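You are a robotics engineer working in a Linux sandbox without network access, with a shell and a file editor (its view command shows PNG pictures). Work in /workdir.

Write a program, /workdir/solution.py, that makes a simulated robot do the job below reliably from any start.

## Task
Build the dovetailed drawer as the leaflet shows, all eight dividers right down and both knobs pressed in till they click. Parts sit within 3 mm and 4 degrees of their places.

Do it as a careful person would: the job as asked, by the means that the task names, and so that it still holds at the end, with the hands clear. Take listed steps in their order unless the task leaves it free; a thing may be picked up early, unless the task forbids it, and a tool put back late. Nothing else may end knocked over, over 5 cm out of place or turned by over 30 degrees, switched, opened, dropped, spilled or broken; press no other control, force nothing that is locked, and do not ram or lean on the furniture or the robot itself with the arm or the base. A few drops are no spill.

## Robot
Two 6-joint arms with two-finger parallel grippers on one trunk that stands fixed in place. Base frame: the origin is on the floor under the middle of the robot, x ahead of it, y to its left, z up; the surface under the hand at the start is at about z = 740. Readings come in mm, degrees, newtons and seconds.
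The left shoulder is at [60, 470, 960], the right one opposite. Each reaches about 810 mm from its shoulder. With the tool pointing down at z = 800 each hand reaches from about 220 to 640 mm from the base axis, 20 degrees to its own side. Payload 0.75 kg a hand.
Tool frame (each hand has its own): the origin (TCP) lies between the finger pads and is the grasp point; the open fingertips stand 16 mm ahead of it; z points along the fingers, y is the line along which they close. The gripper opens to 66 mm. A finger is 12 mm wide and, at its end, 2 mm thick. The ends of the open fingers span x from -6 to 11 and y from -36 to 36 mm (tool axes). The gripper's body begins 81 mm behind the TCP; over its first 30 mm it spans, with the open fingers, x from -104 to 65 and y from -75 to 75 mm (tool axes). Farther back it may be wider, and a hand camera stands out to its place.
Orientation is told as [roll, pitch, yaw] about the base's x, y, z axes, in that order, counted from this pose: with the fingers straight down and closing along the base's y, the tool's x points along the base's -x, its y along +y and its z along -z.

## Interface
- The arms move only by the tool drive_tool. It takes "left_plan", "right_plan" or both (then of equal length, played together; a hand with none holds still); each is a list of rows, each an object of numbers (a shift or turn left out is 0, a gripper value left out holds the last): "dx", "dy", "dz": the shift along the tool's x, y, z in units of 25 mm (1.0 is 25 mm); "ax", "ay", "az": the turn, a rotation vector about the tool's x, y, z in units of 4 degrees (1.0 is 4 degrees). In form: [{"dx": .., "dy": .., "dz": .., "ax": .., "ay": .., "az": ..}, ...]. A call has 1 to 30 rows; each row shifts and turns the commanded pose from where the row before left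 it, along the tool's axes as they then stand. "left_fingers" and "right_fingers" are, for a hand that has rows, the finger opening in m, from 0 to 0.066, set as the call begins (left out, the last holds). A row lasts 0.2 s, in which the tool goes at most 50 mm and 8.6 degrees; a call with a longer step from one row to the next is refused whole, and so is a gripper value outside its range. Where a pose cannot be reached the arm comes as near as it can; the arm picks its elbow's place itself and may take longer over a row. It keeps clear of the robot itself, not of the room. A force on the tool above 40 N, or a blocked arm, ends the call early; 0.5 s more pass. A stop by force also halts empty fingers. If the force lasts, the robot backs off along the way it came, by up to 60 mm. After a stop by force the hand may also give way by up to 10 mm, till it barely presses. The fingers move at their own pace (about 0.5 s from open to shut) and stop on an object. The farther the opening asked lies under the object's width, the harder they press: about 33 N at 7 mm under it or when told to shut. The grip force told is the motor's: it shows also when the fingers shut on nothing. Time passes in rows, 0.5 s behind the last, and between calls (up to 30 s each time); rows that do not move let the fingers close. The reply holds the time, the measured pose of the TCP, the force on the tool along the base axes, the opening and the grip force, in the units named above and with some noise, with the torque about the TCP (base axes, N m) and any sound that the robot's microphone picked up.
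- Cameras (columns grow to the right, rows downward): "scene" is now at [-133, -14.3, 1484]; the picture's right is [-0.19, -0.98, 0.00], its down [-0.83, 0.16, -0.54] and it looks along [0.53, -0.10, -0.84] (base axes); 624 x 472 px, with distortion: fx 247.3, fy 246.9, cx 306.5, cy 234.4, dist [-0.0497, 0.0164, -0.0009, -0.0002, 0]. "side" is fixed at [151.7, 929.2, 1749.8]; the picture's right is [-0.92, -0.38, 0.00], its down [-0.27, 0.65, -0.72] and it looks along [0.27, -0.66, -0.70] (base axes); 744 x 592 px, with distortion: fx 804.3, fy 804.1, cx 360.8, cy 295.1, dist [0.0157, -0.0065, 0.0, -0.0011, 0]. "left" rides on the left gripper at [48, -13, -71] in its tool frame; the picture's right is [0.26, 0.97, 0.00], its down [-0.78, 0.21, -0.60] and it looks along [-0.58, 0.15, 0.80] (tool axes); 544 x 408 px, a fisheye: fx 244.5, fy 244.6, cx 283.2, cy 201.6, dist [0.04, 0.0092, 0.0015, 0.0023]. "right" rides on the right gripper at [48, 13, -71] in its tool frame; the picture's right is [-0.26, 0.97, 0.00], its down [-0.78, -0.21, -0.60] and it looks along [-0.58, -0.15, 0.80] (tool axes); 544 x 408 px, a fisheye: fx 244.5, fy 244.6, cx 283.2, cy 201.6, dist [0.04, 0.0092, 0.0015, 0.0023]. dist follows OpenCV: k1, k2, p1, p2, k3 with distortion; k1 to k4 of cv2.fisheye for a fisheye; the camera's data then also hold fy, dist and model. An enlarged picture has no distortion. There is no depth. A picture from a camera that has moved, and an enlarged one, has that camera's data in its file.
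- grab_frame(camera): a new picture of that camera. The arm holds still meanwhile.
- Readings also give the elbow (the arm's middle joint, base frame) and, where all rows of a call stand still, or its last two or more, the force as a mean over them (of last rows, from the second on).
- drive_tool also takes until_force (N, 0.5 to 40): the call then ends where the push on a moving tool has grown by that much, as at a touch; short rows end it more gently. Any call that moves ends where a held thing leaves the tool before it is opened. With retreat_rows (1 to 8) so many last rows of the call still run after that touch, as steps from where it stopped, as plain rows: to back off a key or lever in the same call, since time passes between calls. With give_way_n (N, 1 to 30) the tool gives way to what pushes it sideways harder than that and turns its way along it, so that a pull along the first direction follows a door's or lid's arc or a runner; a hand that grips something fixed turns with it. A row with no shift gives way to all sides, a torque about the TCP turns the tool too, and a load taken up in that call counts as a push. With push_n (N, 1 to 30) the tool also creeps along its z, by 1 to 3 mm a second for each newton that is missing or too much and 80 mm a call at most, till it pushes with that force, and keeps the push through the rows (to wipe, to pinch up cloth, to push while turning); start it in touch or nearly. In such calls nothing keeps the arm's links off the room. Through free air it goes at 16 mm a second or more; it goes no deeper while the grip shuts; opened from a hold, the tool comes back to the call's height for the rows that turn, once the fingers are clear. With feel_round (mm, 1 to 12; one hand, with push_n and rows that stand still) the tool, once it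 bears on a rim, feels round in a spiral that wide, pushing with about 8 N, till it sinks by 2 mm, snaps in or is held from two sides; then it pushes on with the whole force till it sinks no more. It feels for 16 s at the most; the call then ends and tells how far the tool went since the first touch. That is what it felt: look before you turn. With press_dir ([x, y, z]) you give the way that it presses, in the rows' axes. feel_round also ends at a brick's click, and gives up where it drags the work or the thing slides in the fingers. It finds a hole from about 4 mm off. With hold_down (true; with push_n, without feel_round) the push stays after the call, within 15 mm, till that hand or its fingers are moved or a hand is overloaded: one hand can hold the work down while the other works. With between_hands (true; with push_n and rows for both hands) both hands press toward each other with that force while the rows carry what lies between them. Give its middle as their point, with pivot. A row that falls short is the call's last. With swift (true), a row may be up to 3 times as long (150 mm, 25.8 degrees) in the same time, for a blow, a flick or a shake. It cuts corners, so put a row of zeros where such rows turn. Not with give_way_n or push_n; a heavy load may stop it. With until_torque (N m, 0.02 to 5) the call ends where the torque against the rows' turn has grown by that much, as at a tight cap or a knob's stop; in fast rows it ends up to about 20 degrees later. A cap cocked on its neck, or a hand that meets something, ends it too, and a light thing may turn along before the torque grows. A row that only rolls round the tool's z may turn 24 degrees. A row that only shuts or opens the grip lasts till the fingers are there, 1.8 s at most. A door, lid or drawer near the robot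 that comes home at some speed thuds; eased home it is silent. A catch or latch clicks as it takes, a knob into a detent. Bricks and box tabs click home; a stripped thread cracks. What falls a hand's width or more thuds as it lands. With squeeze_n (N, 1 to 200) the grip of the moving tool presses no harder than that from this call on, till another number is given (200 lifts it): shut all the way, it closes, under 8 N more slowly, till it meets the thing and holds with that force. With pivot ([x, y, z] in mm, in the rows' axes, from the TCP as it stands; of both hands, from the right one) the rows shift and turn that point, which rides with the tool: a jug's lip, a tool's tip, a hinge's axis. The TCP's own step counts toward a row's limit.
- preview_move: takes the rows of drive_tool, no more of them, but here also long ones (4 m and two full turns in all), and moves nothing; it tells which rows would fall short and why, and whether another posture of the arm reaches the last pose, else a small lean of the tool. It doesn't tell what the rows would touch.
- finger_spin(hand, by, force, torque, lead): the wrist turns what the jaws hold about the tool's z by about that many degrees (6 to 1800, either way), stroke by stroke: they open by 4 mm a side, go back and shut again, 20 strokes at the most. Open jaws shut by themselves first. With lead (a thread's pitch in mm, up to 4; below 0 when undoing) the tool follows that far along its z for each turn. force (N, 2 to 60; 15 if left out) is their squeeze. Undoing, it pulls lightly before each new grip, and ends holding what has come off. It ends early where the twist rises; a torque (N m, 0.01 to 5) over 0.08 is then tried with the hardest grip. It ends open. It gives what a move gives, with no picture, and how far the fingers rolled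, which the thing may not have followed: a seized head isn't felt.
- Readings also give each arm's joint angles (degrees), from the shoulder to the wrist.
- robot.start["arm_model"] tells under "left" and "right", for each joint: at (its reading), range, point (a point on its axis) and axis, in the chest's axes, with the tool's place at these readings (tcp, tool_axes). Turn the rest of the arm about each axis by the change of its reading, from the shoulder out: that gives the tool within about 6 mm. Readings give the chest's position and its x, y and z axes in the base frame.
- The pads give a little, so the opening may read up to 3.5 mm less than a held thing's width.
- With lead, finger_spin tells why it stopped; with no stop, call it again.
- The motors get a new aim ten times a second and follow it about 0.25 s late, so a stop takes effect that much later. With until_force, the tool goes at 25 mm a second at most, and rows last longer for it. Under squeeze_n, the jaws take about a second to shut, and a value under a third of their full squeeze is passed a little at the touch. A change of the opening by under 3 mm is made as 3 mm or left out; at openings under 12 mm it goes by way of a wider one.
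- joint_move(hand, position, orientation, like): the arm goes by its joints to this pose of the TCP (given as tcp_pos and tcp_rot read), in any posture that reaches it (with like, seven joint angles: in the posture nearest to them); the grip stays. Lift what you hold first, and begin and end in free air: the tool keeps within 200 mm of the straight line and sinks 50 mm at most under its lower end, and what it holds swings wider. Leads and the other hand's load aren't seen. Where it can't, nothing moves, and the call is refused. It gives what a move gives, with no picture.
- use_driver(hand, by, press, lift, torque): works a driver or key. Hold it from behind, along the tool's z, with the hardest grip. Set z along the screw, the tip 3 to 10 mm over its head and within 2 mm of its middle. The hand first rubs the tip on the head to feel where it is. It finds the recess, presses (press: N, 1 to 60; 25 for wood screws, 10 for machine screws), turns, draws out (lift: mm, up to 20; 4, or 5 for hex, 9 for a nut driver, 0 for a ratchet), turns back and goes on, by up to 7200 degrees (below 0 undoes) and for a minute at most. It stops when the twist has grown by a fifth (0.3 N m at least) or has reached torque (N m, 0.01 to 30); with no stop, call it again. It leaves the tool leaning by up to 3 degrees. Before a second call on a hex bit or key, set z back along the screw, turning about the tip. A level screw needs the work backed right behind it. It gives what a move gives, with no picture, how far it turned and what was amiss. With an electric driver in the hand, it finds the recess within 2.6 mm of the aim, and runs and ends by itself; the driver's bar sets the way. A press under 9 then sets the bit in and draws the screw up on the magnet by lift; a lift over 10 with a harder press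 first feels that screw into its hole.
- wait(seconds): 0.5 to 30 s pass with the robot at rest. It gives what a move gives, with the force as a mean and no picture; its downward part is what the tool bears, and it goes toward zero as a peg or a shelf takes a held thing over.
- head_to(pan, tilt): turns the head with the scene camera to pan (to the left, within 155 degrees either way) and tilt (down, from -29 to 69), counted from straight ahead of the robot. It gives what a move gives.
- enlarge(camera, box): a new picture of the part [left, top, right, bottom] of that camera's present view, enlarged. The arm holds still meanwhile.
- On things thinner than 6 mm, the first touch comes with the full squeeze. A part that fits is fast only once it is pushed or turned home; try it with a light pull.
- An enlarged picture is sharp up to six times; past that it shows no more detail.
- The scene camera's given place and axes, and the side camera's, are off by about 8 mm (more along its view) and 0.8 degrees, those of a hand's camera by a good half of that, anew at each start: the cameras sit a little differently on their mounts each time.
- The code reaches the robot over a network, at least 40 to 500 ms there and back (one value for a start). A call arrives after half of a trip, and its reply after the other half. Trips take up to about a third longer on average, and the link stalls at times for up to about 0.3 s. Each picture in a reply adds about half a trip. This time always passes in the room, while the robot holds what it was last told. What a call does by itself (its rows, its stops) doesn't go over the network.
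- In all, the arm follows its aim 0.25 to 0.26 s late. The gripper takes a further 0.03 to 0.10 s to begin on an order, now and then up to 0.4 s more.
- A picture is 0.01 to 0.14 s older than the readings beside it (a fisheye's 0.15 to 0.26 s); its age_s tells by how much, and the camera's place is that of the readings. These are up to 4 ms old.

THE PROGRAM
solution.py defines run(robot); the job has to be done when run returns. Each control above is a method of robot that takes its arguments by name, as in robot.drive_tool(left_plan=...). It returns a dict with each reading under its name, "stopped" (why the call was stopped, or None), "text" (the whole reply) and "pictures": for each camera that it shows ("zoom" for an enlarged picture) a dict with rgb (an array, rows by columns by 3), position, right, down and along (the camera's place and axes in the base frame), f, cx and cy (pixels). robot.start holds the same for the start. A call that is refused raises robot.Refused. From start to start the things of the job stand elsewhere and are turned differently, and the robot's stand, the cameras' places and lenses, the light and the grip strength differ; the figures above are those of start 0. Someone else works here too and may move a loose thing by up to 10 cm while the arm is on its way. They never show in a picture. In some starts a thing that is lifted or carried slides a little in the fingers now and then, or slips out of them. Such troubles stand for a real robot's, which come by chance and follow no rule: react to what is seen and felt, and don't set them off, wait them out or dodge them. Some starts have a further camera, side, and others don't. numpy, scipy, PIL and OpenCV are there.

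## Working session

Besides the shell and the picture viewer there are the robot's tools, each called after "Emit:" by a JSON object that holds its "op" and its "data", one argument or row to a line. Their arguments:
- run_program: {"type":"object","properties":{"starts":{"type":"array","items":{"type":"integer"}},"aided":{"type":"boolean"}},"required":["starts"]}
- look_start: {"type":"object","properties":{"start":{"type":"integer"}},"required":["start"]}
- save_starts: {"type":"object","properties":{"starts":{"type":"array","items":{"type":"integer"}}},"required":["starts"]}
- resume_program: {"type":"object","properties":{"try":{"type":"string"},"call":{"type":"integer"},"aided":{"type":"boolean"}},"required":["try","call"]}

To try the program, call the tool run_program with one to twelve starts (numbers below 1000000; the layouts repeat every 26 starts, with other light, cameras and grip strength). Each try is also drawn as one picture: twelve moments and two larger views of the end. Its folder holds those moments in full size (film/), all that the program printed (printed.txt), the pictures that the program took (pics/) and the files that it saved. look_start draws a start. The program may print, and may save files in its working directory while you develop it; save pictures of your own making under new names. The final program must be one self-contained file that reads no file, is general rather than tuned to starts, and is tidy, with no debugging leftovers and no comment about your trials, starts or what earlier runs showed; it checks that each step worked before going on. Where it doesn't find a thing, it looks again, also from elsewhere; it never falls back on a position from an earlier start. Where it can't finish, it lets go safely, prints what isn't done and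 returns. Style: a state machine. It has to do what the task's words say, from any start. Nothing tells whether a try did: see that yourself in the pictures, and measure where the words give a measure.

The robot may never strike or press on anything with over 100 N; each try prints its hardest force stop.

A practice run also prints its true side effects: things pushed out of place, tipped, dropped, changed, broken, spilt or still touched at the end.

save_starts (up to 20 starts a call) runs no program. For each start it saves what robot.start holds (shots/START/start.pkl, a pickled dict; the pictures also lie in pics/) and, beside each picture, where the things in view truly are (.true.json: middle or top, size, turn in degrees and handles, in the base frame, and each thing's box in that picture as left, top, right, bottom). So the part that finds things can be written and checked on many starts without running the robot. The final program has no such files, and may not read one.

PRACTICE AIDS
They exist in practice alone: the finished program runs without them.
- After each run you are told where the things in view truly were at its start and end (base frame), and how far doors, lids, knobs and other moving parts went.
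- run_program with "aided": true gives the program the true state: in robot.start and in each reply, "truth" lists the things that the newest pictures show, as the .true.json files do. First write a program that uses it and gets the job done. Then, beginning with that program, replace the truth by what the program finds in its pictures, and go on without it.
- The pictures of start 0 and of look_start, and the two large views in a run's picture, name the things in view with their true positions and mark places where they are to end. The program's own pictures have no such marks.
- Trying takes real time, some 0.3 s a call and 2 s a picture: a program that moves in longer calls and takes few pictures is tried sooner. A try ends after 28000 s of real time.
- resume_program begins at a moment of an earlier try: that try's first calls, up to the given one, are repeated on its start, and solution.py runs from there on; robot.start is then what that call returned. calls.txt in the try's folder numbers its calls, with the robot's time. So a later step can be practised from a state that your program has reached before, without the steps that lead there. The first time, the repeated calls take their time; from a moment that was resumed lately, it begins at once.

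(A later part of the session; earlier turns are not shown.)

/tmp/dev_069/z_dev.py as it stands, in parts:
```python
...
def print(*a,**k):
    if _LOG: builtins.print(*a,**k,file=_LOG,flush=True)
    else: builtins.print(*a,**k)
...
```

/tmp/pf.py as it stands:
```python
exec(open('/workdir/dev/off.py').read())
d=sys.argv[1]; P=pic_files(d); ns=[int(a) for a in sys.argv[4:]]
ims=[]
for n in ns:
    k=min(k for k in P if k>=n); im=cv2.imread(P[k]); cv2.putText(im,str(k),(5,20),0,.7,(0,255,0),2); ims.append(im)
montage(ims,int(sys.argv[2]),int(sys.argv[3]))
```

View /workdir/runs/069_start187/film.png

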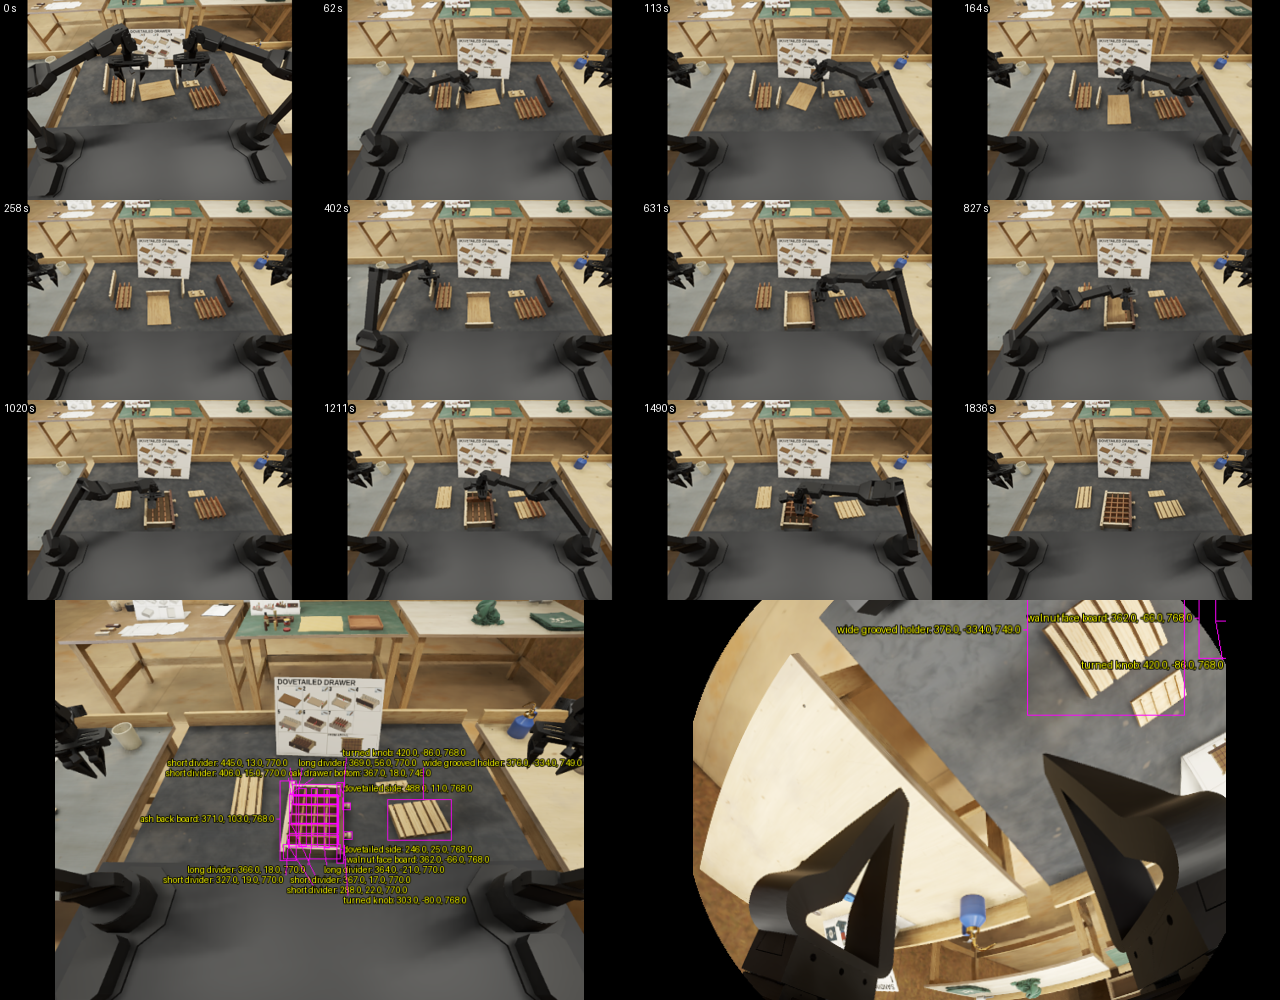

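```bash
cd /workdir; cat > /tmp/m.py <<'E'
import numpy as np
# x y yaw of: bottom; 2 sides; back; face; 3 longs; 5 shorts; 2 knobs (from the reply's true end poses)
D={185:"373 34 -3;494 28 177;252 40 -3;377 117 177;369 -50 -3;373 33 177;375 72 177;371 -6 -3;452 30 -93;412 32 -93;373 34 87;294 37 87;334 35 87;427 -70 -3;309 -64 -3",
186:"389 -3 179;268 -2 -1;511 -4 179;390 80 179;389 -87 -1;389 35 179;389 -4 -1;388 -43 -1;389 -4 -90;350 -3 -90;311 -3 90;468 -4 89;428 -4 90;330 -104 -1;448 -105 -1",
187:"367 18 177;488 11 177;246 25 -3;371 103 177;362 -66 -3;364 -21 177;366 18 177;369 56 -3;445 13 87;406 15 87;367 17 87;327 19 87;288 22 -93;420 -86 -3;303 -80 -3",
188:"383 22 1;505 24 -179;262 20 1;382 107 -179;385 -62 1;384 -17 -179;383 61 -179;384 22 -179;305 20 91;383 22 -89;344 21 -89;462 23 91;423 22 91;445 -78 1;327 -80 1",
189:"388 26 -177;268 19 3;510 32 -177;384 109 -177;394 -58 3;391 -14 -177;386 64 -177;389 25 3;467 30 93;428 28 -87;389 25 -87;349 23 93;310 21 93;336 -78 3;453 -72 3",
190:"368 -11 -178;246 -14 2;489 -8 -178;365 74 -178;370 -96 2;369 -50 2;367 -11 -178;366 28 -178;446 -9 92;407 -11 92;367 -12 92;289 -14 92;328 -13 92;430 -110 2;312 -114 2",
191:"366 48 -5;245 58 -5;487 37 175;373 131 175;359 -36 -5;366 47 175;369 86 175;362 8 -5;287 54 85;327 51 85;366 47 85;405 44 85;444 41 85;416 -58 -5;299 -48 -5",
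192:"390 -23 -178;269 -28 2;511 -18 -177;386 60 -178;394 -107 2;390 -24 -178;388 15 -178;392 -63 2;311 -27 92;351 -25 93;390 -23 92;429 -22 92;469 -20 92;336 -126 2;454 -121 2",
193:"398 38 -179;519 39 -179;277 37 1;397 121 -179;399 -46 1;398 77 -179;398 38 1;398 -1 1;319 37 91;359 37 91;398 38 91;437 38 91;477 39 91;340 -63 1;458 -62 1",
194:"390 16 -173;510 32 -173;270 1 7;379 100 -173;401 -67 7;395 -22 -173;385 55 -173;390 17 -173;312 7 98;351 12 98;468 27 98;390 16 98;429 21 98;345 -91 7;462 -76 7",
195:"387 18 177;508 13 178;266 24 -3;390 102 177;384 -66 -3;385 -21 177;387 18 177;388 57 178;465 15 88;426 16 88;386 18 88;347 20 88;308 22 88;324 -80 -3;442 -85 -3",
196:"372 4 3;492 9 -177;250 -2 2;367 87 -178;375 -82 3;369 42 -177;371 3 3;372 -36 3;410 5 92;371 3 92;332 1 92;292 -1 -87;450 7 92;317 -101 3;435 -95 3"}
N=[[121,-121],[83j],[-84j],[0,39j,-39j],list(np.arange(-2,3)*118/3),[59-100.5j,-59-100.5j]]; K=[0,0,1,2,3,3,3,4,4,4,4,4,5,5]
for n,s in D.items():
    a=np.array([r.split() for r in s.split(';')],float); yaw=(a[0,2]+90)%180-90
    p=((a[1:,0]-a[0,0])+1j*(a[1:,1]-a[0,1]))*np.exp(-1j*np.radians(yaw))
    e=[min(abs(q-c) for c in N[k]) for q,k in zip(p,K)]
    print(n,'worst %.1f mm'%max(e),'%.0f deg'%abs((a[1:,2]-yaw+45)%90-45).max(),'knobs from face',(p[3]-p[-2:]).imag.round(1))
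E
python /tmp/m.py; awk '$2>1370' runs/069_start187/calls.txt | awk '{printf "%s:%d:%s ", $1,$2,substr($4,1,5)}'; sed -n 505,560p dev/i_build.py
```

```text
185 worst 1.2 mm 0 deg knobs from face [16.9 17.1]
186 worst 2.3 mm 1 deg knobs from face [18. 17.]
187 worst 2.1 mm 0 deg knobs from face [16.9 17.1]
188 worst 2.1 mm 0 deg knobs from face [17. 17.]
189 worst 1.7 mm 0 deg knobs from face [16.9 17.1]
190 worst 2.1 mm 0 deg knobs from face [16.1 16. ]
191 worst 1.3 mm 0 deg knobs from face [16.9 17.2]
192 worst 1.6 mm 1 deg knobs from face [17.  16.1]
193 worst 1.1 mm 0 deg knobs from face [16. 17.]
194 worst 1.8 mm 1 deg knobs from face [17.  16.4]
195 worst 1.7 mm 1 deg knobs from face [17.1 15.9]
196 worst 2.5 mm 1 deg knobs from face [15.9 16.1]
637:1372:drive 638:1373:drive 639:1376:drive 640:1376:grab_ 641:1377:enlar 642:1381:drive 643:1384:drive 644:1387:drive 645:1390:drive 646:1393:drive 647:1396:drive 648:1399:drive 649:1399:grab_ 650:1399:enlar 651:1403:drive 652:1404:drive 653:1406:drive 654:1406:grab_ 655:1407:enlar 656:1410:drive 657:1413:drive 658:1413:grab_ 659:1414:enlar 660:1422:drive 661:1423:joint 662:1424:grab_ 663:1425:enlar 664:1427:drive 665:1427:grab_ 666:1430:drive 667:1432:drive 668:1435:drive 669:1436:grab_ 670:1436:enlar 671:1443:drive 672:1443:grab_ 673:1444:enlar 674:1447:drive 675:1448:joint 676:1450:drive 677:1451:grab_ 678:1451:enlar 679:1454:drive 680:1456:joint 681:1458:drive 682:1459:grab_ 683:1459:enlar 684:1462:drive 685:1464:joint 686:1470:drive 687:1471:enlar 688:1471:enlar 689:1472:enlar 690:1485:drive 691:1486:grab_ 692:1486:enlar 693:1489:drive 694:1490:joint 695:1493:drive 696:1493:grab_ 697:1494:enlar 698:1497:drive 699:1498:joint 700:1508:drive 701:1508:grab_ 702:1511:drive 703:1513:drive 704:1516:drive 705:1519:drive 706:1527:drive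 707:1528:joint 708:1529:grab_ 709:1529:enlar 710:1533:drive 711:1534:drive 712:1535:joint 713:1542:drive 714:1547:drive 715:1547:enlar 716:1548:enlar 717:1548:enlar 718:1555:enlar 719:1561:enlar 720:1567:drive 721:1568:grab_ 722:1582:drive 723:1583:joint 724:1584:grab_ 725:1584:enlar 726:1587:drive 727:1588:grab_ 728:1592:drive 729:1594:drive 730:1596:drive 731:1597:grab_ 732:1597:enlar 733:1605:drive 734:1612:drive 735:1618:drive 736:1618:grab_ 737:1629:drive 738:1632:drive 739:1634:joint 740:1634:grab_ 741:1635:enlar 742:1637:drive 743:1638:grab_ 744:1642:drive 745:1644:drive 746:1646:drive 747:1649:drive 748:1656:drive 749:1659:drive 750:1659:grab_ 751:1666:drive 752:1667:grab_ 753:1667:enlar 754:1671:drive 755:1671:grab_ 756:1672:enlar 757:1676:drive 758:1679:drive 759:1682:drive 760:1684:drive 761:1685:drive 762:1687:drive 763:1688:grab_ 764:1688:enlar 765:1692:drive 766:1695:drive 767:1699:drive 768:1702:drive 769:1705:drive 770:1708:drive 771:1710:drive 772:1710:grab_ 773:1711:enlar 774:1714:drive 775:1716:drive 776:1717:drive 777:1719:drive 778:1719:grab_ 779:1720:enlar 780:1723:drive 781:1725:drive 782:1725:grab_ 783:1726:enlar 784:1728:grab_ 785:1728:enlar 786:1730:grab_ 787:1730:enlar 788:1732:grab_ 789:1732:enlar 790:1734:grab_ 791:1734:enlar 792:1742:drive 793:1746:drive 794:1747:joint 795:1747:grab_ 796:1748:enlar 797:1749:grab_ 798:1750:enlar 799:1751:grab_ 800:1752:enlar 801:1754:grab_ 802:1754:enlar 803:1756:grab_ 804:1756:enlar 805:1761:drive 806:1762:joint 807:1762:grab_ 808:1763:enlar 809:1764:grab_ 810:1765:enlar 811:1766:grab_ 812:1767:enlar 813:1774:drive 814:1775:joint 815:1775:grab_ 816:1776:enlar 817:1777:grab_ 818:1778:enlar 819:1786:drive 820:1790:drive 821:1791:joint 822:1791:grab_ 823:1792:enlar 824:1793:grab_ 825:1794:enlar 826:1802:drive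 827:1806:drive 828:1812:drive 829:1813:joint 830:1814:grab_ 831:1814:enlar 832:1818:drive 833:1819:drive 834:1823:drive 835:1825:drive 836:1827:drive 837:1827:grab_ 838:1828:enlar 839:1835:drive         arm.line(arm.overhead(arm.pose), 10)
        return self.check

    def join(self):
        job = self.job
        job.part.place, job.mends, job.clicked = job.place @ job.flip, 0, False
        self.bench.built.append(job.part)

    # ---- checking it, and pushing it home

    def revisit(self):
        """Takes a hand back over a part that is in the drawer."""
        if apart(self.arm.pose, self.seat)[0] > 170:
            self.approach(self.job.part, leanings((0, 0, WALL)), self.arm.opening)
        return self.check

    def check(self):
        job, part, bench = self.job, self.job.part, self.bench
        if job.kind == "side":
            part.T, doubt = flat(*part.T[:2, 3], TABLE, yaw_of(part.T)), leeway(np.array([1.5, 3, 0]), np.array([0, 0, 1]))
        elif job.kind == "knob":
            doubt = leeway(np.array([5, 0.5, 0.5]), 1)
        else:
            doubt = leeway(np.array([1, 1, 3 + 0.6 * abs(self.offset()[2])]), np.array([0, 1.5, 0.4]))
        fit = bench.look(self.arm, bench.built, {part: doubt}, [part])
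        if job.kind == "knob" and not job.clicked and fit.placed([part]) < 0.42:
            raise Missing("it does not sit straight in its hole")
        mend, job.misses = self.mend_for(), 0
        if mend and mend != self.retake and job.mends < self.MOST_MENDS:
            job.mends += 1
            return mend
        if mend and (not self.inspected or job.kind == "knob" and not job.clicked):
            return self.retake
        if mend:
            self.doubtful.append(job)
        bench.confirm(part)
        self.done.append(self.jobs.pop(0))
        return self.choose

    def mend_for(self):
        """The state that brings a part home from where it lies; None if it is home."""
        kind, (along, across, height, _, _, yaw) = self.job.kind, self.offset()
        if kind == "side":
            if abs(along) > 5:
                return self.retake
            if abs(yaw) > 0.5 * DEG and across > -3.5:
                return self.slide_side
            return self.push_wall if across < -1.5 - 0.3 * self.job.mends else None
        if kind == "knob":
            if along < -9 or np.hypot(across, height) > 3:
                return self.retake
            return self.pinch_knob if along < -0.7 or not (self.job.clicked or self.job.mends) else None
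        highest = self.end_heights().max()
        if highest > 2 + 0.5 * self.job.mends:
            return self.press_down if highest < self.job.part.solid.high[2] - 4 else self.retake
        return self.push_wall if kind == "face" and self.job.mends == 0 and self.bench.slack() > 2.3 else None
```

```bash
cd /workdir; python /tmp/pf.py runs/069_start187 4 420 669 670 672 673 677 678 691 692 696 697 701 709
```

```text
(no output)
```

View /workdir/pics/m.png

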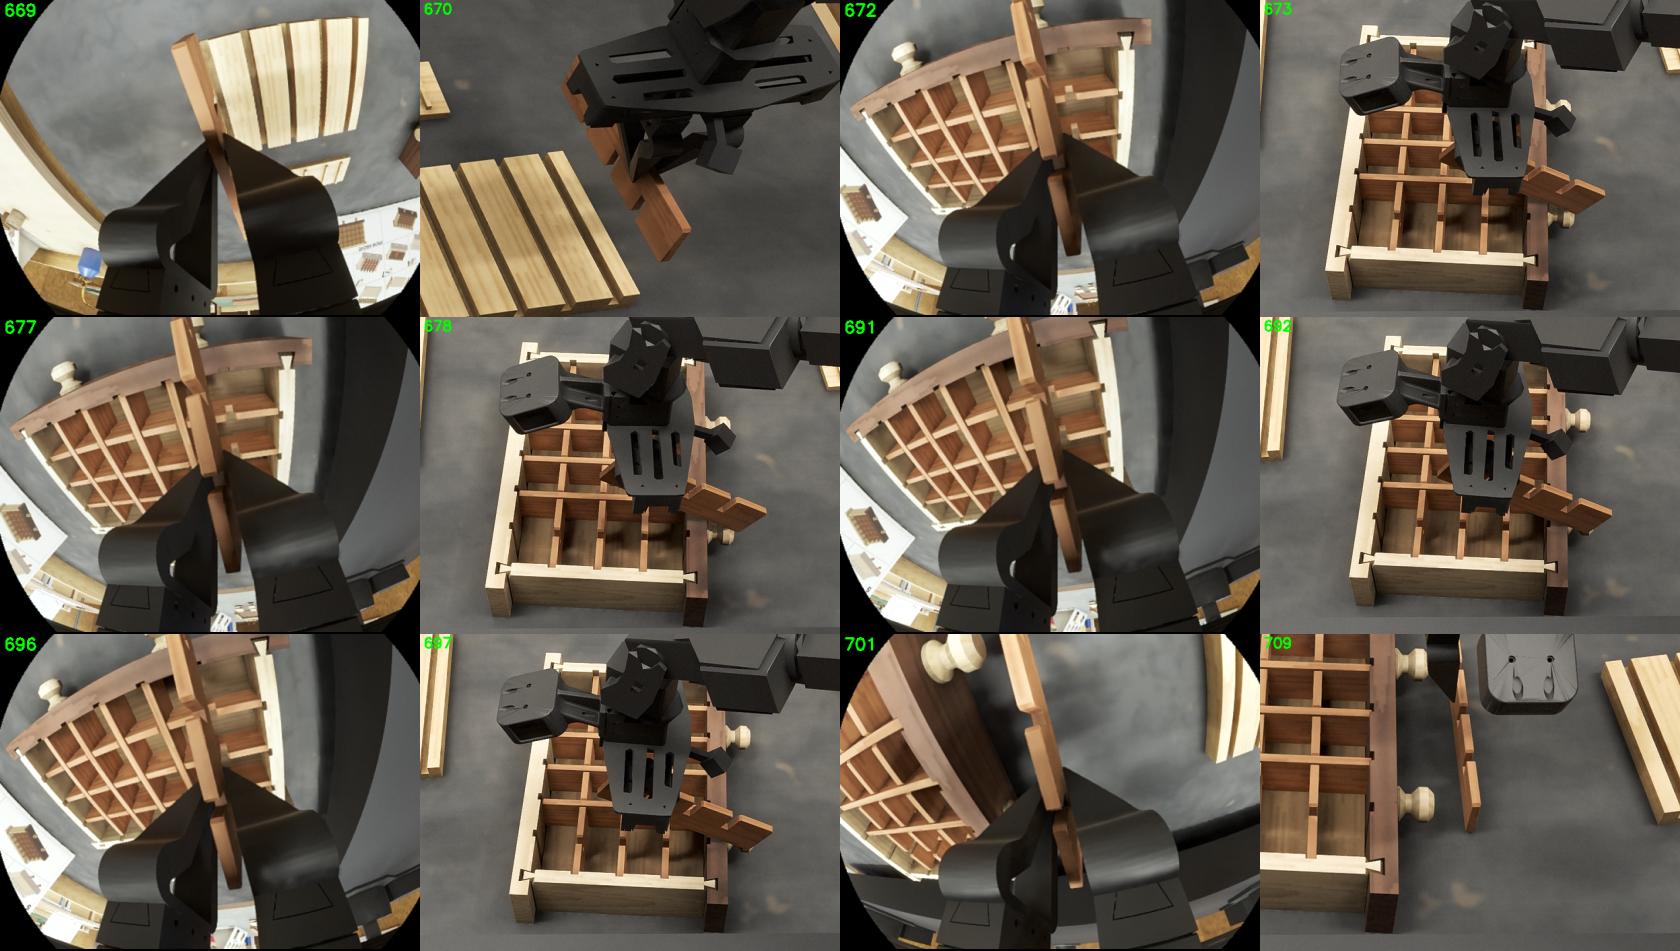

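```bash
cd /workdir; cmp solution.py /tmp/solution_069.py && echo same
```

```text
same
```

Emit:
{"op": "run_program", "data": {
  "starts": [197,198,199,200,201,202,203,204,205,206,207,208]
}}

```text
start 197: the program ran to its end; ended at 1241 s after 718 calls; force stops 0; side effects: none; picture: runs/070_start197/film.png
truly, at the start (base frame, mm): oak drawer bottom middle [494.0, 62.0, 745.0], turned 18.0 degrees; dovetailed side middle [455.0, 226.0, 768.0], turned -109.0 degrees; dovetailed side middle [532.0, -95.0, 768.0], turned 102.0 degrees; ash back board middle [432.0, 498.0, 768.0], turned -170.0 degrees; walnut face board middle [584.0, -402.0, 768.0], turned -162.0 degrees; long divider middle [501.0, 384.0, 767.0], turned -12.0 degrees; long divider middle [494.0, 350.0, 767.0], turned -12.0 degrees; long divider middle [487.0, 316.0, 767.0], turned -12.0 degrees; short divider middle [477.0, -162.0, 767.0], turned -3.0 degrees; short divider middle [475.0, -197.0, 767.0], turned -3.0 degrees; short divider middle [473.0, -232.0, 767.0], turned -3.0 degrees; short divider middle [471.0, -267.0, 767.0], turned -3.0 degrees; short divider middle [470.0, -302.0, 767.0], turned -3.0 degrees; turned knob middle [685.0, -212.0, 760.0], turned -69.0 degrees; turned knob middle [707.0, -268.0, 760.0], turned -69.0 degrees; narrow grooved holder middle [494.0, 350.0, 749.0], turned -102.0 degrees
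truly, at the end (base frame, mm): oak drawer bottom middle [378.0, 44.0, 745.0], turned 8.0 degrees; dovetailed side middle [498.0, 62.0, 768.0], turned -172.0 degrees; dovetailed side middle [258.0, 27.0, 768.0], turned 8.0 degrees; ash back board middle [366.0, 127.0, 768.0], turned -172.0 degrees; walnut face board middle [390.0, -39.0, 768.0], turned 8.0 degrees; long divider middle [372.0, 83.0, 770.0], turned -172.0 degrees; long divider middle [378.0, 44.0, 770.0], turned -172.0 degrees; long divider middle [384.0, 5.0, 770.0], turned -172.0 degrees; short divider middle [300.0, 33.0, 770.0], turned 98.0 degrees; short divider middle [339.0, 38.0, 770.0], turned -82.0 degrees; short divider middle [417.0, 50.0, 770.0], turned -82.0 degrees; short divider middle [456.0, 55.0, 770.0], turned 98.0 degrees; short divider middle [378.0, 44.0, 770.0], turned 98.0 degrees; turned knob middle [451.0, -47.0, 768.0], turned 8.0 degrees; turned knob middle [334.0, -64.0, 768.0], turned 8.0 degrees; narrow grooved holder middle [494.0, 350.0, 749.0], turned -102.0 degrees
The drawer is built.

start 198: the program ran to its end; ended at 1266 s after 693 calls; force stops 0; side effects: none; picture: runs/070_start198/film.png
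truly, at the start (base frame, mm): oak drawer bottom middle [492.0, 3.0, 745.0], turned -11.0 degrees; dovetailed side middle [524.0, 152.0, 768.0], turned -90.0 degrees; dovetailed side middle [439.0, -162.0, 768.0], turned 87.0 degrees; ash back board middle [653.0, 431.0, 768.0], turned -177.0 degrees; walnut face board middle [615.0, -424.0, 768.0], turned -173.0 degrees; long divider middle [648.0, 350.0, 767.0], turned 0.0 degrees; long divider middle [648.0, 315.0, 767.0], turned 0.0 degrees; long divider middle [648.0, 280.0, 767.0], turned 0.0 degrees; short divider middle [545.0, -213.0, 767.0], turned 0.0 degrees; short divider middle [546.0, -248.0, 767.0], turned 0.0 degrees; short divider middle [546.0, -283.0, 767.0], turned 0.0 degrees; short divider middle [546.0, -318.0, 767.0], turned 0.0 degrees; short divider middle [547.0, -353.0, 767.0], turned 0.0 degrees; turned knob middle [715.0, -278.0, 760.0], turned -90.0 degrees; turned knob middle [715.0, -338.0, 760.0], turned -90.0 degrees
truly, at the end (base frame, mm): oak drawer bottom middle [382.0, 6.0, 745.0], turned -2.0 degrees; dovetailed side middle [261.0, 10.0, 768.0], turned -2.0 degrees; dovetailed side middle [503.0, 3.0, 768.0], turned 178.0 degrees; ash back board middle [384.0, 90.0, 768.0], turned 178.0 degrees; walnut face board middle [379.0, -78.0, 768.0], turned -2.0 degrees; long divider middle [381.0, 6.0, 770.0], turned -2.0 degrees; long divider middle [382.0, 45.0, 770.0], turned -2.0 degrees; long divider middle [380.0, -33.0, 770.0], turned -2.0 degrees; short divider middle [342.0, 7.0, 770.0], turned 88.0 degrees; short divider middle [381.0, 6.0, 770.0], turned 88.0 degrees; short divider middle [460.0, 4.0, 770.0], turned 88.0 degrees; short divider middle [421.0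, 5.0, 770.0], turned 88.0 degrees; short divider middle [303.0, 9.0, 770.0], turned 88.0 degrees; turned knob middle [320.0, -92.0, 768.0], turned -2.0 degrees; turned knob middle [438.0, -96.0, 768.0], turned -2.0 degrees
The drawer is built.

start 199: the program ran to its end; ended at 1436 s after 742 calls; force stops 0; side effects: none; picture: runs/070_start199/film.png
truly, at the start (base frame, mm): oak drawer bottom middle [452.0, -3.0, 745.0], turned -82.0 degrees; dovetailed side middle [539.0, 157.0, 768.0], turned -87.0 degrees; dovetailed side middle [539.0, -196.0, 768.0], turned 95.0 degrees; ash back board middle [551.0, 419.0, 768.0], turned 152.0 degrees; walnut face board middle [418.0, -494.0, 768.0], turned -172.0 degrees; long divider middle [509.0, 280.0, 767.0], turned 5.0 degrees; long divider middle [512.0, 245.0, 767.0], turned 5.0 degrees; long divider middle [515.0, 210.0, 767.0], turned 5.0 degrees; short divider middle [470.0, -267.0, 767.0], turned -5.0 degrees; short divider middle [467.0, -302.0, 767.0], turned -5.0 degrees; short divider middle [463.0, -337.0, 767.0], turned -5.0 degrees; short divider middle [460.0, -372.0, 767.0], turned -5.0 degrees; short divider middle [457.0, -407.0, 767.0], turned -5.0 degrees; turned knob middle [662.0, -286.0, 760.0], turned -73.0 degrees; turned knob middle [680.0, -343.0, 760.0], turned -73.0 degrees; wide grooved holder middle [463.0, -337.0, 749.0], turned -95.0 degrees
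truly, at the end (base frame, mm): oak drawer bottom middle [371.0, 5.0, 745.0], turned -1.0 degrees; dovetailed side middle [492.0, 2.0, 768.0], turned 179.0 degrees; dovetailed side middle [250.0, 8.0, 768.0], turned -1.0 degrees; ash back board middle [373.0, 89.0, 768.0], turned 179.0 degrees; walnut face board middle [370.0, -79.0, 768.0], turned -1.0 degrees; long divider middle [370.0, -33.0, 770.0], turned -1.0 degrees; long divider middle [371.0, 6.0, 770.0], turned -1.0 degrees; long divider middle [372.0, 45.0, 770.0], turned 179.0 degrees; short divider middle [292.0, 7.0, 770.0], turned 89.0 degrees; short divider middle [332.0, 6.0, 770.0], turned 89.0 degrees; short divider middle [371.0, 5.0, 770.0], turned 89.0 degrees; short divider middle [410.0, 4.0, 770.0], turned 89.0 degrees; short divider middle [450.0, 3.0, 770.0], turned 89.0 degrees; turned knob middle [428.0, -97.0, 768.0], turned -1.0 degrees; turned knob middle [310.0, -94.0, 768.0], turned -1.0 degrees; wide grooved holder middle [463.0, -338.0, 749.0], turned -95.0 degrees
The drawer is built.

start 200: the program ran to its end; ended at 1411 s after 765 calls; force stops 0; side effects: none; picture: runs/070_start200/film.png
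truly, at the start (base frame, mm): oak drawer bottom middle [523.0, 8.0, 745.0], turned -131.0 degrees; dovetailed side middle [600.0, 210.0, 768.0], turned -90.0 degrees; dovetailed side middle [554.0, -166.0, 768.0], turned 91.0 degrees; ash back board middle [568.0, 518.0, 768.0], turned -154.0 degrees; walnut face board middle [560.0, -438.0, 768.0], turned 178.0 degrees; long divider middle [625.0, 369.0, 767.0], turned 16.0 degrees; long divider middle [635.0, 336.0, 767.0], turned 16.0 degrees; long divider middle [645.0, 302.0, 767.0], turned 16.0 degrees; short divider middle [469.0, -214.0, 767.0], turned 7.0 degrees; short divider middle [473.0, -249.0, 767.0], turned 7.0 degrees; short divider middle [478.0, -284.0, 767.0], turned 7.0 degrees; short divider middle [482.0, -319.0, 767.0], turned 7.0 degrees; short divider middle [487.0, -353.0, 767.0], turned 7.0 degrees; turned knob middle [696.0, -305.0, 760.0], turned -116.0 degrees; turned knob middle [670.0, -359.0, 760.0], turned -116.0 degrees; narrow grooved holder middle [635.0, 336.0, 749.0], turned -74.0 degrees
truly, at the end (base frame, mm): oak drawer bottom middle [388.0, 12.0, 745.0], turned -177.0 degrees; dovetailed side middle [509.0, 19.0, 768.0], turned -177.0 degrees; dovetailed side middle [267.0, 6.0, 768.0], turned 3.0 degrees; ash back board middle [384.0, 97.0, 768.0], turned -177.0 degrees; walnut face board middle [393.0, -72.0, 768.0], turned 3.0 degrees; long divider middle [390.0, -27.0, 770.0], turned 3.0 degrees; long divider middle [388.0, 12.0, 770.0], turned 3.0 degrees; long divider middle [386.0, 51.0, 770.0], turned -177.0 degrees; short divider middle [467.0, 16.0, 770.0], turned 93.0 degrees; short divider middle [388.0, 12.0, 770.0], turned 93.0 degrees; short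 divider middle [309.0, 8.0, 770.0], turned 93.0 degrees; short divider middle [349.0, 10.0, 770.0], turned 93.0 degrees; short divider middle [427.0, 14.0, 770.0], turned 93.0 degrees; turned knob middle [335.0, -92.0, 768.0], turned 3.0 degrees; turned knob middle [452.0, -85.0, 768.0], turned 3.0 degrees; wide grooved holder middle [478.0, -284.0, 749.0], turned -83.0 degrees
short divider 1: it does not hang in the fingers as it was taken
short divider 5: it does not hang in the fingers as it was taken
The drawer is built.

start 201: the program ran to its end; ended at 1595 s after 837 calls; force stops 0; side effects: none; picture: runs/070_start201/film.png
truly, at the start (base frame, mm): oak drawer bottom middle [528.0, 86.0, 745.0], turned 32.0 degrees; dovetailed side middle [561.0, 253.0, 768.0], turned -92.0 degrees; dovetailed side middle [618.0, -152.0, 768.0], turned 89.0 degrees; ash back board middle [722.0, 470.0, 768.0], turned 175.0 degrees; walnut face board middle [548.0, -367.0, 768.0], turned 178.0 degrees; long divider middle [491.0, 366.0, 767.0], turned 1.0 degrees; long divider middle [491.0, 331.0, 767.0], turned 1.0 degrees; long divider middle [492.0, 296.0, 767.0], turned 1.0 degrees; short divider middle [382.0, -106.0, 767.0], turned 6.0 degrees; short divider middle [386.0, -141.0, 767.0], turned 6.0 degrees; short divider middle [390.0, -176.0, 767.0], turned 6.0 degrees; short divider middle [394.0, -210.0, 767.0], turned 6.0 degrees; short divider middle [398.0, -245.0, 767.0], turned 6.0 degrees; turned knob middle [555.0, -244.0, 760.0], turned -90.0 degrees; turned knob middle [555.0, -304.0, 760.0], turned -90.0 degrees; wide grooved holder middle [390.0, -176.0, 749.0], turned -84.0 degrees
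truly, at the end (base frame, mm): oak drawer bottom middle [384.0, 88.0, 745.0], turned 8.0 degrees; dovetailed side middle [504.0, 105.0, 768.0], turned -172.0 degrees; dovetailed side middle [264.0, 72.0, 768.0], turned 8.0 degrees; ash back board middle [372.0, 172.0, 768.0], turned -172.0 degrees; walnut face board middle [396.0, 4.0, 768.0], turned 8.0 degrees; long divider middle [379.0, 126.0, 770.0], turned -172.0 degrees; long divider middle [384.0, 88.0, 770.0], turned -172.0 degrees; long divider middle [389.0, 49.0, 770.0], turned 8.0 degrees; short divider middle [423.0, 93.0, 770.0], turned 98.0 degrees; short divider middle [306.0, 77.0, 770.0], turned 98.0 degrees; short divider middle [345.0, 82.0, 770.0], turned 98.0 degrees; short divider middle [462.0, 98.0, 770.0], turned 98.0 degrees; short divider middle [384.0, 88.0, 770.0], turned 98.0 degrees; turned knob middle [340.0, -20.0, 768.0], turned 8.0 degrees; turned knob middle [456.0, -4.0, 768.0], turned 8.0 degrees; narrow grooved holder middle [491.0, 331.0, 749.0], turned -89.0 degrees
short divider 2: one end stands on the rim
short divider 3: one end stands on the rim
short divider 5: it is not down
The drawer is built.

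start 202: the program ran to its end; ended at 1479 s after 781 calls; force stops 0; side effects: none; picture: runs/070_start202/film.png
truly, at the start (base frame, mm): oak drawer bottom middle [432.0, -37.0, 745.0], turned 36.0 degrees; dovetailed side middle [540.0, 143.0, 768.0], turned -94.0 degrees; dovetailed side middle [580.0, -210.0, 768.0], turned 79.0 degrees; ash back board middle [511.0, 376.0, 768.0], turned -14.0 degrees; walnut face board middle [545.0, -500.0, 768.0], turned -176.0 degrees; long divider middle [511.0, 282.0, 767.0], turned -12.0 degrees; long divider middle [504.0, 247.0, 767.0], turned -12.0 degrees; long divider middle [497.0, 213.0, 767.0], turned -12.0 degrees; short divider middle [408.0, -277.0, 767.0], turned 4.0 degrees; short divider middle [411.0, -312.0, 767.0], turned 4.0 degrees; short divider middle [413.0, -346.0, 767.0], turned 4.0 degrees; short divider middle [415.0, -381.0, 767.0], turned 4.0 degrees; short divider middle [417.0, -416.0, 767.0], turned 4.0 degrees; turned knob middle [716.0, -304.0, 760.0], turned -70.0 degrees; turned knob middle [736.0, -361.0, 760.0], turned -70.0 degrees; wide grooved holder middle [413.0, -346.0, 749.0], turned -86.0 degrees
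truly, at the end (base frame, mm): oak drawer bottom middle [376.0, -22.0, 745.0], turned 1.0 degrees; dovetailed side middle [255.0, -24.0, 768.0], turned 1.0 degrees; dovetailed side middle [498.0, -20.0, 768.0], turned -179.0 degrees; ash back board middle [375.0, 62.0, 768.0], turned -179.0 degrees; walnut face board middle [378.0, -107.0, 768.0], turned 1.0 degrees; long divider middle [377.0, -62.0, 770.0], turned 1.0 degrees; long divider middle [376.0, -23.0, 770.0], turned -179.0 degrees; long divider middle [376.0, 16.0, 770.0], turned -179.0 degrees; short divider middle [337.0, -23.0, 770.0], turned 91.0 degrees; short divider middle [377.0, -23.0, 770.0], turned 91.0 degrees; short divider middle [416.0, -22.0, 770.0], turned 91.0 degrees; short divider middle [455.0, -21.0, 770.0], turned 91.0 degrees; short divider middle [297.0, -24.0, 770.0], turned 91.0 degrees; turned knob middle [437.0, -122.0, 768.0], turned 1.0 degrees; turned knob middle [319.0, -125.0, 768.0], turned 1.0 degrees; wide grooved holder middle [413.0, -347.0, 749.0], turned -86.0 degrees
the back: the bottom is not where it should be
the back: it stands on the tails
long divider 1: one end stands on the rim
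The drawer is built.

start 203: the program ran to its end; ended at 1440 s after 774 calls; force stops 1, the hardest at 45 N; side effects: none; picture: runs/070_start203/film.png
truly, at the start (base frame, mm): oak drawer bottom middle [600.0, 69.0, 745.0], turned -59.0 degrees; dovetailed side middle [569.0, 248.0, 768.0], turned -93.0 degrees; dovetailed side middle [575.0, -112.0, 768.0], turned 89.0 degrees; ash back board middle [468.0, 484.0, 768.0], turned -9.0 degrees; walnut face board middle [458.0, -342.0, 768.0], turned 180.0 degrees; long divider middle [590.0, 377.0, 767.0], turned -3.0 degrees; long divider middle [588.0, 342.0, 767.0], turned -3.0 degrees; long divider middle [586.0, 307.0, 767.0], turned -3.0 degrees; short divider middle [516.0, -154.0, 767.0], turned -1.0 degrees; short divider middle [515.0, -189.0, 767.0], turned -1.0 degrees; short divider middle [515.0, -224.0, 767.0], turned -1.0 degrees; short divider middle [514.0, -259.0, 767.0], turned -1.0 degrees; short divider middle [514.0, -294.0, 767.0], turned -1.0 degrees; turned knob middle [728.0, -217.0, 760.0], turned -90.0 degrees; turned knob middle [728.0, -277.0, 760.0], turned -90.0 degrees; wide grooved holder middle [515.0, -224.0, 749.0], turned -91.0 degrees
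truly, at the end (base frame, mm): oak drawer bottom middle [386.0, 45.0, 745.0], turned 1.0 degrees; dovetailed side middle [265.0, 43.0, 768.0], turned 1.0 degrees; dovetailed side middle [507.0, 47.0, 768.0], turned -179.0 degrees; ash back board middle [384.0, 128.0, 768.0], turned -179.0 degrees; walnut face board middle [388.0, -39.0, 768.0], turned 1.0 degrees; long divider middle [387.0, 6.0, 770.0], turned -179.0 degrees; long divider middle [386.0, 45.0, 770.0], turned -179.0 degrees; long divider middle [385.0, 84.0, 770.0], turned -179.0 degrees; short divider middle [464.0, 46.0, 770.0], turned 91.0 degrees; short divider middle [425.0, 46.0, 770.0], turned 91.0 degrees; short divider middle [386.0, 45.0, 770.0], turned 91.0 degrees; short divider middle [346.0, 44.0, 770.0], turned 91.0 degrees; short divider middle [307.0, 43.0, 770.0], turned -89.0 degrees; turned knob middle [329.0, -57.0, 768.0], turned 1.0 degrees; turned knob middle [447.0, -55.0, 768.0], turned 1.0 degrees
The drawer is built.

start 204: the program ran to its end; ended at 1548 s after 738 calls; force stops 0; side effects: none; picture: runs/070_start204/film.png
truly, at the start (base frame, mm): oak drawer bottom middle [472.0, -31.0, 745.0], turned 9.0 degrees; dovetailed side middle [502.0, 129.0, 768.0], turned -86.0 degrees; dovetailed side middle [483.0, -197.0, 768.0], turned 92.0 degrees; ash back board middle [586.0, 436.0, 768.0], turned 27.0 degrees; walnut face board middle [615.0, -484.0, 768.0], turned 176.0 degrees; long divider middle [510.0, 295.0, 767.0], turned 12.0 degrees; long divider middle [518.0, 261.0, 767.0], turned 12.0 degrees; long divider middle [525.0, 227.0, 767.0], turned 12.0 degrees; short divider middle [526.0, -275.0, 767.0], turned -5.0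 degrees; short divider middle [523.0, -310.0, 767.0], turned -5.0 degrees; short divider middle [519.0, -344.0, 767.0], turned -5.0 degrees; short divider middle [516.0, -379.0, 767.0], turned -5.0 degrees; short divider middle [513.0, -414.0, 767.0], turned -5.0 degrees; turned knob middle [692.0, -320.0, 760.0], turned -107.0 degrees; turned knob middle [675.0, -377.0, 760.0], turned -107.0 degrees; narrow grooved holder middle [518.0, 261.0, 749.0], turned -78.0 degrees
truly, at the end (base frame, mm): oak drawer bottom middle [417.0, 9.0, 745.0], turned 3.0 degrees; dovetailed side middle [539.0, 15.0, 768.0], turned -177.0 degrees; dovetailed side middle [296.0, 3.0, 768.0], turned 3.0 degrees; ash back board middle [414.0, 92.0, 768.0], turned -177.0 degrees; walnut face board middle [422.0, -76.0, 768.0], turned 3.0 degrees; long divider middle [420.0, -30.0, 770.0], turned 3.0 degrees; long divider middle [416.0, 48.0, 770.0], turned 3.0 degrees; long divider middle [418.0, 9.0, 770.0], turned 3.0 degrees; short divider middle [496.0, 13.0, 770.0], turned 93.0 degrees; short divider middle [457.0, 11.0, 770.0], turned 93.0 degrees; short divider middle [418.0, 10.0, 770.0], turned 93.0 degrees; short divider middle [378.0, 7.0, 770.0], turned 93.0 degrees; short divider middle [339.0, 5.0, 770.0], turned 93.0 degrees; turned knob middle [364.0, -95.0, 768.0], turned 3.0 degrees; turned knob middle [482.0, -90.0, 768.0], turned 3.0 degrees; wide grooved holder middle [519.0, -345.0, 749.0], turned -95.0 degrees
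knob 1: the fingers have missed it
long divider 3: one end stands on the rim
short divider 1: the bottom is not where it should be
The drawer is built.

start 205: the program ran to its end; ended at 1290 s after 691 calls; force stops 0; side effects: none; picture: runs/070_start205/film.png
truly, at the start (base frame, mm): oak drawer bottom middle [457.0, -46.0, 745.0], turned 178.0 degrees; dovetailed side middle [583.0, 137.0, 768.0], turned -91.0 degrees; dovetailed side middle [470.0, -172.0, 768.0], turned 99.0 degrees; ash back board middle [580.0, 423.0, 768.0], turned 159.0 degrees; walnut face board middle [510.0, -473.0, 768.0], turned -178.0 degrees; long divider middle [417.0, 315.0, 767.0], turned 8.0 degrees; long divider middle [423.0, 280.0, 767.0], turned 8.0 degrees; long divider middle [428.0, 246.0, 767.0], turned 8.0 degrees; short divider middle [416.0, -269.0, 767.0], turned -14.0 degrees; short divider middle [407.0, -303.0, 767.0], turned -14.0 degrees; short divider middle [399.0, -337.0, 767.0], turned -14.0 degrees; short divider middle [390.0, -371.0, 767.0], turned -14.0 degrees; short divider middle [382.0, -405.0, 767.0], turned -14.0 degrees; turned knob middle [603.0, -247.0, 760.0], turned -56.0 degrees; turned knob middle [637.0, -296.0, 760.0], turned -56.0 degrees; wide grooved holder middle [399.0, -337.0, 749.0], turned -104.0 degrees
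truly, at the end (base frame, mm): oak drawer bottom middle [392.0, 9.0, 745.0], turned 177.0 degrees; dovetailed side middle [513.0, 3.0, 768.0], turned 177.0 degrees; dovetailed side middle [271.0, 14.0, 768.0], turned -3.0 degrees; ash back board middle [396.0, 92.0, 768.0], turned 177.0 degrees; walnut face board middle [389.0, -75.0, 768.0], turned -3.0 degrees; long divider middle [393.0, 9.0, 770.0], turned 177.0 degrees; long divider middle [394.0, 48.0, 770.0], turned -3.0 degrees; long divider middle [390.0, -30.0, 770.0], turned 177.0 degrees; short divider middle [314.0, 12.0, 770.0], turned -92.0 degrees; short divider middle [353.0, 10.0, 770.0], turned 88.0 degrees; short divider middle [392.0, 9.0, 770.0], turned 88.0 degrees; short divider middle [471.0, 5.0, 770.0], turned 87.0 degrees; short divider middle [432.0, 7.0, 770.0], turned 87.0 degrees; turned knob middle [447.0, -94.0, 768.0], turned -3.0 degrees; turned knob middle [329.0, -89.0, 768.0], turned -3.0 degrees; wide grooved holder middle [399.0, -337.0, 749.0], turned -104.0 degrees
the far side: the side is not where it should be
The drawer is built.

start 206: the program ran to its end; ended at 2094 s after 1007 calls; force stops 0; side effects: none; picture: runs/070_start206/film.png
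truly, at the start (base frame, mm): oak drawer bottom middle [520.0, 141.0, 745.0], turned 42.0 degrees; dovetailed side middle [512.0, 313.0, 768.0], turned -88.0 degrees; dovetailed side middle [413.0, -54.0, 768.0], turned 81.0 degrees; ash back board middle [531.0, 576.0, 768.0], turned 178.0 degrees; walnut face board middle [645.0, -313.0, 768.0], turned 170.0 degrees; long divider middle [571.0, 455.0, 767.0], turned -20.0 degrees; long divider middle [558.0, 422.0, 767.0], turned -20.0 degrees; long divider middle [546.0, 389.0, 767.0], turned -20.0 degrees; short divider middle [414.0, -127.0, 767.0], turned -3.0 degrees; short divider middle [413.0, -162.0, 767.0], turned -3.0 degrees; short divider middle [411.0, -197.0, 767.0], turned -3.0 degrees; short divider middle [410.0, -232.0, 767.0], turned -3.0 degrees; short divider middle [408.0, -267.0, 767.0], turned -3.0 degrees; turned knob middle [642.0, -48.0, 760.0], turned -94.0 degrees; turned knob middle [638.0, -108.0, 760.0], turned -94.0 degrees; wide grooved holder middle [411.0, -197.0, 749.0], turned -93.0 degrees
truly, at the end (base frame, mm): oak drawer bottom middle [346.0, 70.0, 745.0], turned 11.0 degrees; dovetailed side middle [369.0, 359.0, 746.0], turned -12.0 degrees; dovetailed side middle [225.0, 47.0, 768.0], turned 10.0 degrees; ash back board middle [329.0, 155.0, 768.0], turned -168.0 degrees; walnut face board middle [360.0, -19.0, 768.0], turned 8.0 degrees; long divider middle [358.0, 16.0, 754.0], turned -169.0 degrees; long divider middle [339.0, 112.0, 770.0], turned -168.0 degrees; long divider middle [346.0, 74.0, 770.0], turned 12.0 degrees; short divider middle [414.0, -127.0, 767.0], turned -3.0 degrees; short divider middle [413.0, -162.0, 767.0], turned -3.0 degrees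; short divider middle [411.0, -197.0, 767.0], turned -3.0 degrees; short divider middle [410.0, -232.0, 767.0], turned -3.0 degrees; short divider middle [318.0, -89.0, 759.0], turned 0.0 degrees; turned knob middle [304.0, -44.0, 768.0], turned 8.0 degrees; turned knob middle [421.0, -27.0, 768.0], turned 8.0 degrees; narrow grooved holder middle [558.0, 422.0, 749.0], turned -110.0 degrees
the far side: the bottom is not where it should be
the back: the left arm was stopped: stopped in row 6 (left hand): the held thing left the tool; the commanded pose is now the measured one
the back: it stands on the tails
the back: the bottom is not where it should be
the back: it has turned in the fingers
long divider 1: its end does not find the groove
long divider 1: its end does not find the groove
long divider 1: its end does not find the groove
long divider 1: its end does not find the groove
long divider 2: the long is not where it should be
long divider 2: the long is not where it should be
long divider 2: its end does not find the groove
long divider 2: its end does not find the groove
long divider 2: its end does not find the groove
short divider 1: it sticks on the way down
short divider 1: it sticks on the way down
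short divider 1: the bottom is not where it should be
short divider 1: the bottom is not where it should be
short divider 1: the bottom is not where it should be
short divider 1: the bottom is not where it should be
short divider 1: the bottom is not where it should be
short divider 1: the bottom is not where it should be
short divider 1: the bottom is not where it should be
short divider 1: the bottom is not where it should be
short divider 1: its end does not find the groove
short divider 1: it sticks on the way down
short divider 1: the bottom is not where it should be
Not done: short divider 1, short divider 2, short divider 3, short divider 4, short divider 5

start 207: the program ran to its end; ended at 1337 s after 692 calls; force stops 0; side effects: none; picture: runs/070_start207/film.png
truly, at the start (base frame, mm): oak drawer bottom middle [464.0, 20.0, 745.0], turned -18.0 degrees; dovetailed side middle [520.0, 255.0, 768.0], turned -90.0 degrees; dovetailed side middle [573.0, -154.0, 768.0], turned 93.0 degrees; ash back board middle [482.0, 213.0, 768.0], turned -2.0 degrees; walnut face board middle [578.0, -405.0, 768.0], turned -168.0 degrees; long divider middle [434.0, 368.0, 767.0], turned 3.0 degrees; long divider middle [435.0, 333.0, 767.0], turned 3.0 degrees; long divider middle [437.0, 298.0, 767.0], turned 3.0 degrees; short divider middle [370.0, -167.0, 767.0], turned 9.0 degrees; short divider middle [375.0, -202.0, 767.0], turned 9.0 degrees; short divider middle [381.0, -237.0, 767.0], turned 9.0 degrees; short divider middle [386.0, -271.0, 767.0], turned 9.0 degrees; short divider middle [392.0, -306.0, 767.0], turned 9.0 degrees; turned knob middle [539.0, -223.0, 760.0], turned -76.0 degrees; turned knob middle [554.0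, -281.0, 760.0], turned -76.0 degrees; narrow grooved holder middle [435.0, 333.0, 749.0], turned -87.0 degrees
truly, at the end (base frame, mm): oak drawer bottom middle [383.0, 15.0, 745.0], turned -1.0 degrees; dovetailed side middle [261.0, 18.0, 768.0], turned -1.0 degrees; dovetailed side middle [504.0, 13.0, 768.0], turned 179.0 degrees; ash back board middle [384.0, 99.0, 768.0], turned 179.0 degrees; walnut face board middle [381.0, -70.0, 768.0], turned -1.0 degrees; long divider middle [382.0, -23.0, 770.0], turned 179.0 degrees; long divider middle [383.0, 55.0, 770.0], turned 179.0 degrees; long divider middle [383.0, 16.0, 770.0], turned 179.0 degrees; short divider middle [304.0, 18.0, 770.0], turned 89.0 degrees; short divider middle [343.0, 17.0, 770.0], turned 89.0 degrees; short divider middle [382.0, 16.0, 770.0], turned 89.0 degrees; short divider middle [461.0, 14.0, 770.0], turned 89.0 degrees; short divider middle [422.0, 15.0, 770.0], turned 89.0 degrees; turned knob middle [322.0, -85.0, 768.0], turned -1.0 degrees; turned knob middle [440.0, -88.0, 768.0], turned -1.0 degrees; narrow grooved holder middle [435.0, 333.0, 749.0], turned -87.0 degrees
The drawer is built.

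start 208: the program ran to its end; ended at 1243 s after 703 calls; force stops 0; side effects: none; picture: runs/070_start208/film.png
truly, at the start (base frame, mm): oak drawer bottom middle [594.0, -27.0, 745.0], turned -17.0 degrees; dovetailed side middle [572.0, 128.0, 768.0], turned -108.0 degrees; dovetailed side middle [576.0, -176.0, 768.0], turned 85.0 degrees; ash back board middle [518.0, 373.0, 768.0], turned -25.0 degrees; walnut face board middle [606.0, -478.0, 768.0], turned -169.0 degrees; long divider middle [526.0, 263.0, 767.0], turned 0.0 degrees; long divider middle [526.0, 228.0, 767.0], turned 0.0 degrees; long divider middle [525.0, 193.0, 767.0], turned 0.0 degrees; short divider middle [563.0, -266.0, 767.0], turned -2.0 degrees; short divider middle [562.0, -301.0, 767.0], turned -2.0 degrees; short divider middle [561.0, -336.0, 767.0], turned -2.0 degrees; short divider middle [560.0, -371.0, 767.0], turned -2.0 degrees; short divider middle [559.0, -406.0, 767.0], turned -2.0 degrees; turned knob middle [714.0, -283.0, 760.0], turned -72.0 degrees; turned knob middle [732.0, -340.0, 760.0], turned -72.0 degrees; narrow grooved holder middle [526.0, 228.0, 749.0], turned -90.0 degrees
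truly, at the end (base frame, mm): oak drawer bottom middle [387.0, -1.0, 745.0], turned -8.0 degrees; dovetailed side middle [266.0, 16.0, 768.0], turned -7.0 degrees; dovetailed side middle [507.0, -17.0, 768.0], turned 172.0 degrees; ash back board middle [398.0, 83.0, 768.0], turned 172.0 degrees; walnut face board middle [376.0, -85.0, 768.0], turned -8.0 degrees; long divider middle [387.0, 0.0, 770.0], turned 172.0 degrees; long divider middle [392.0, 39.0, 770.0], turned 172.0 degrees; long divider middle [382.0, -39.0, 770.0], turned -8.0 degrees; short divider middle [348.0, 5.0, 770.0], turned 83.0 degrees; short divider middle [465.0, -11.0, 770.0], turned 83.0 degrees; short divider middle [309.0, 11.0, 770.0], turned 83.0 degrees; short divider middle [387.0, 0.0, 770.0], turned 83.0 degrees; short divider middle [426.0, -6.0, 770.0], turned 83.0 degrees; turned knob middle [432.0, -109.0, 768.0], turned -8.0 degrees; turned knob middle [315.0, -93.0, 768.0], turned -8.0 degrees; wide grooved holder middle [561.0, -337.0, 749.0], turned -92.0 degrees
The drawer is built.
```

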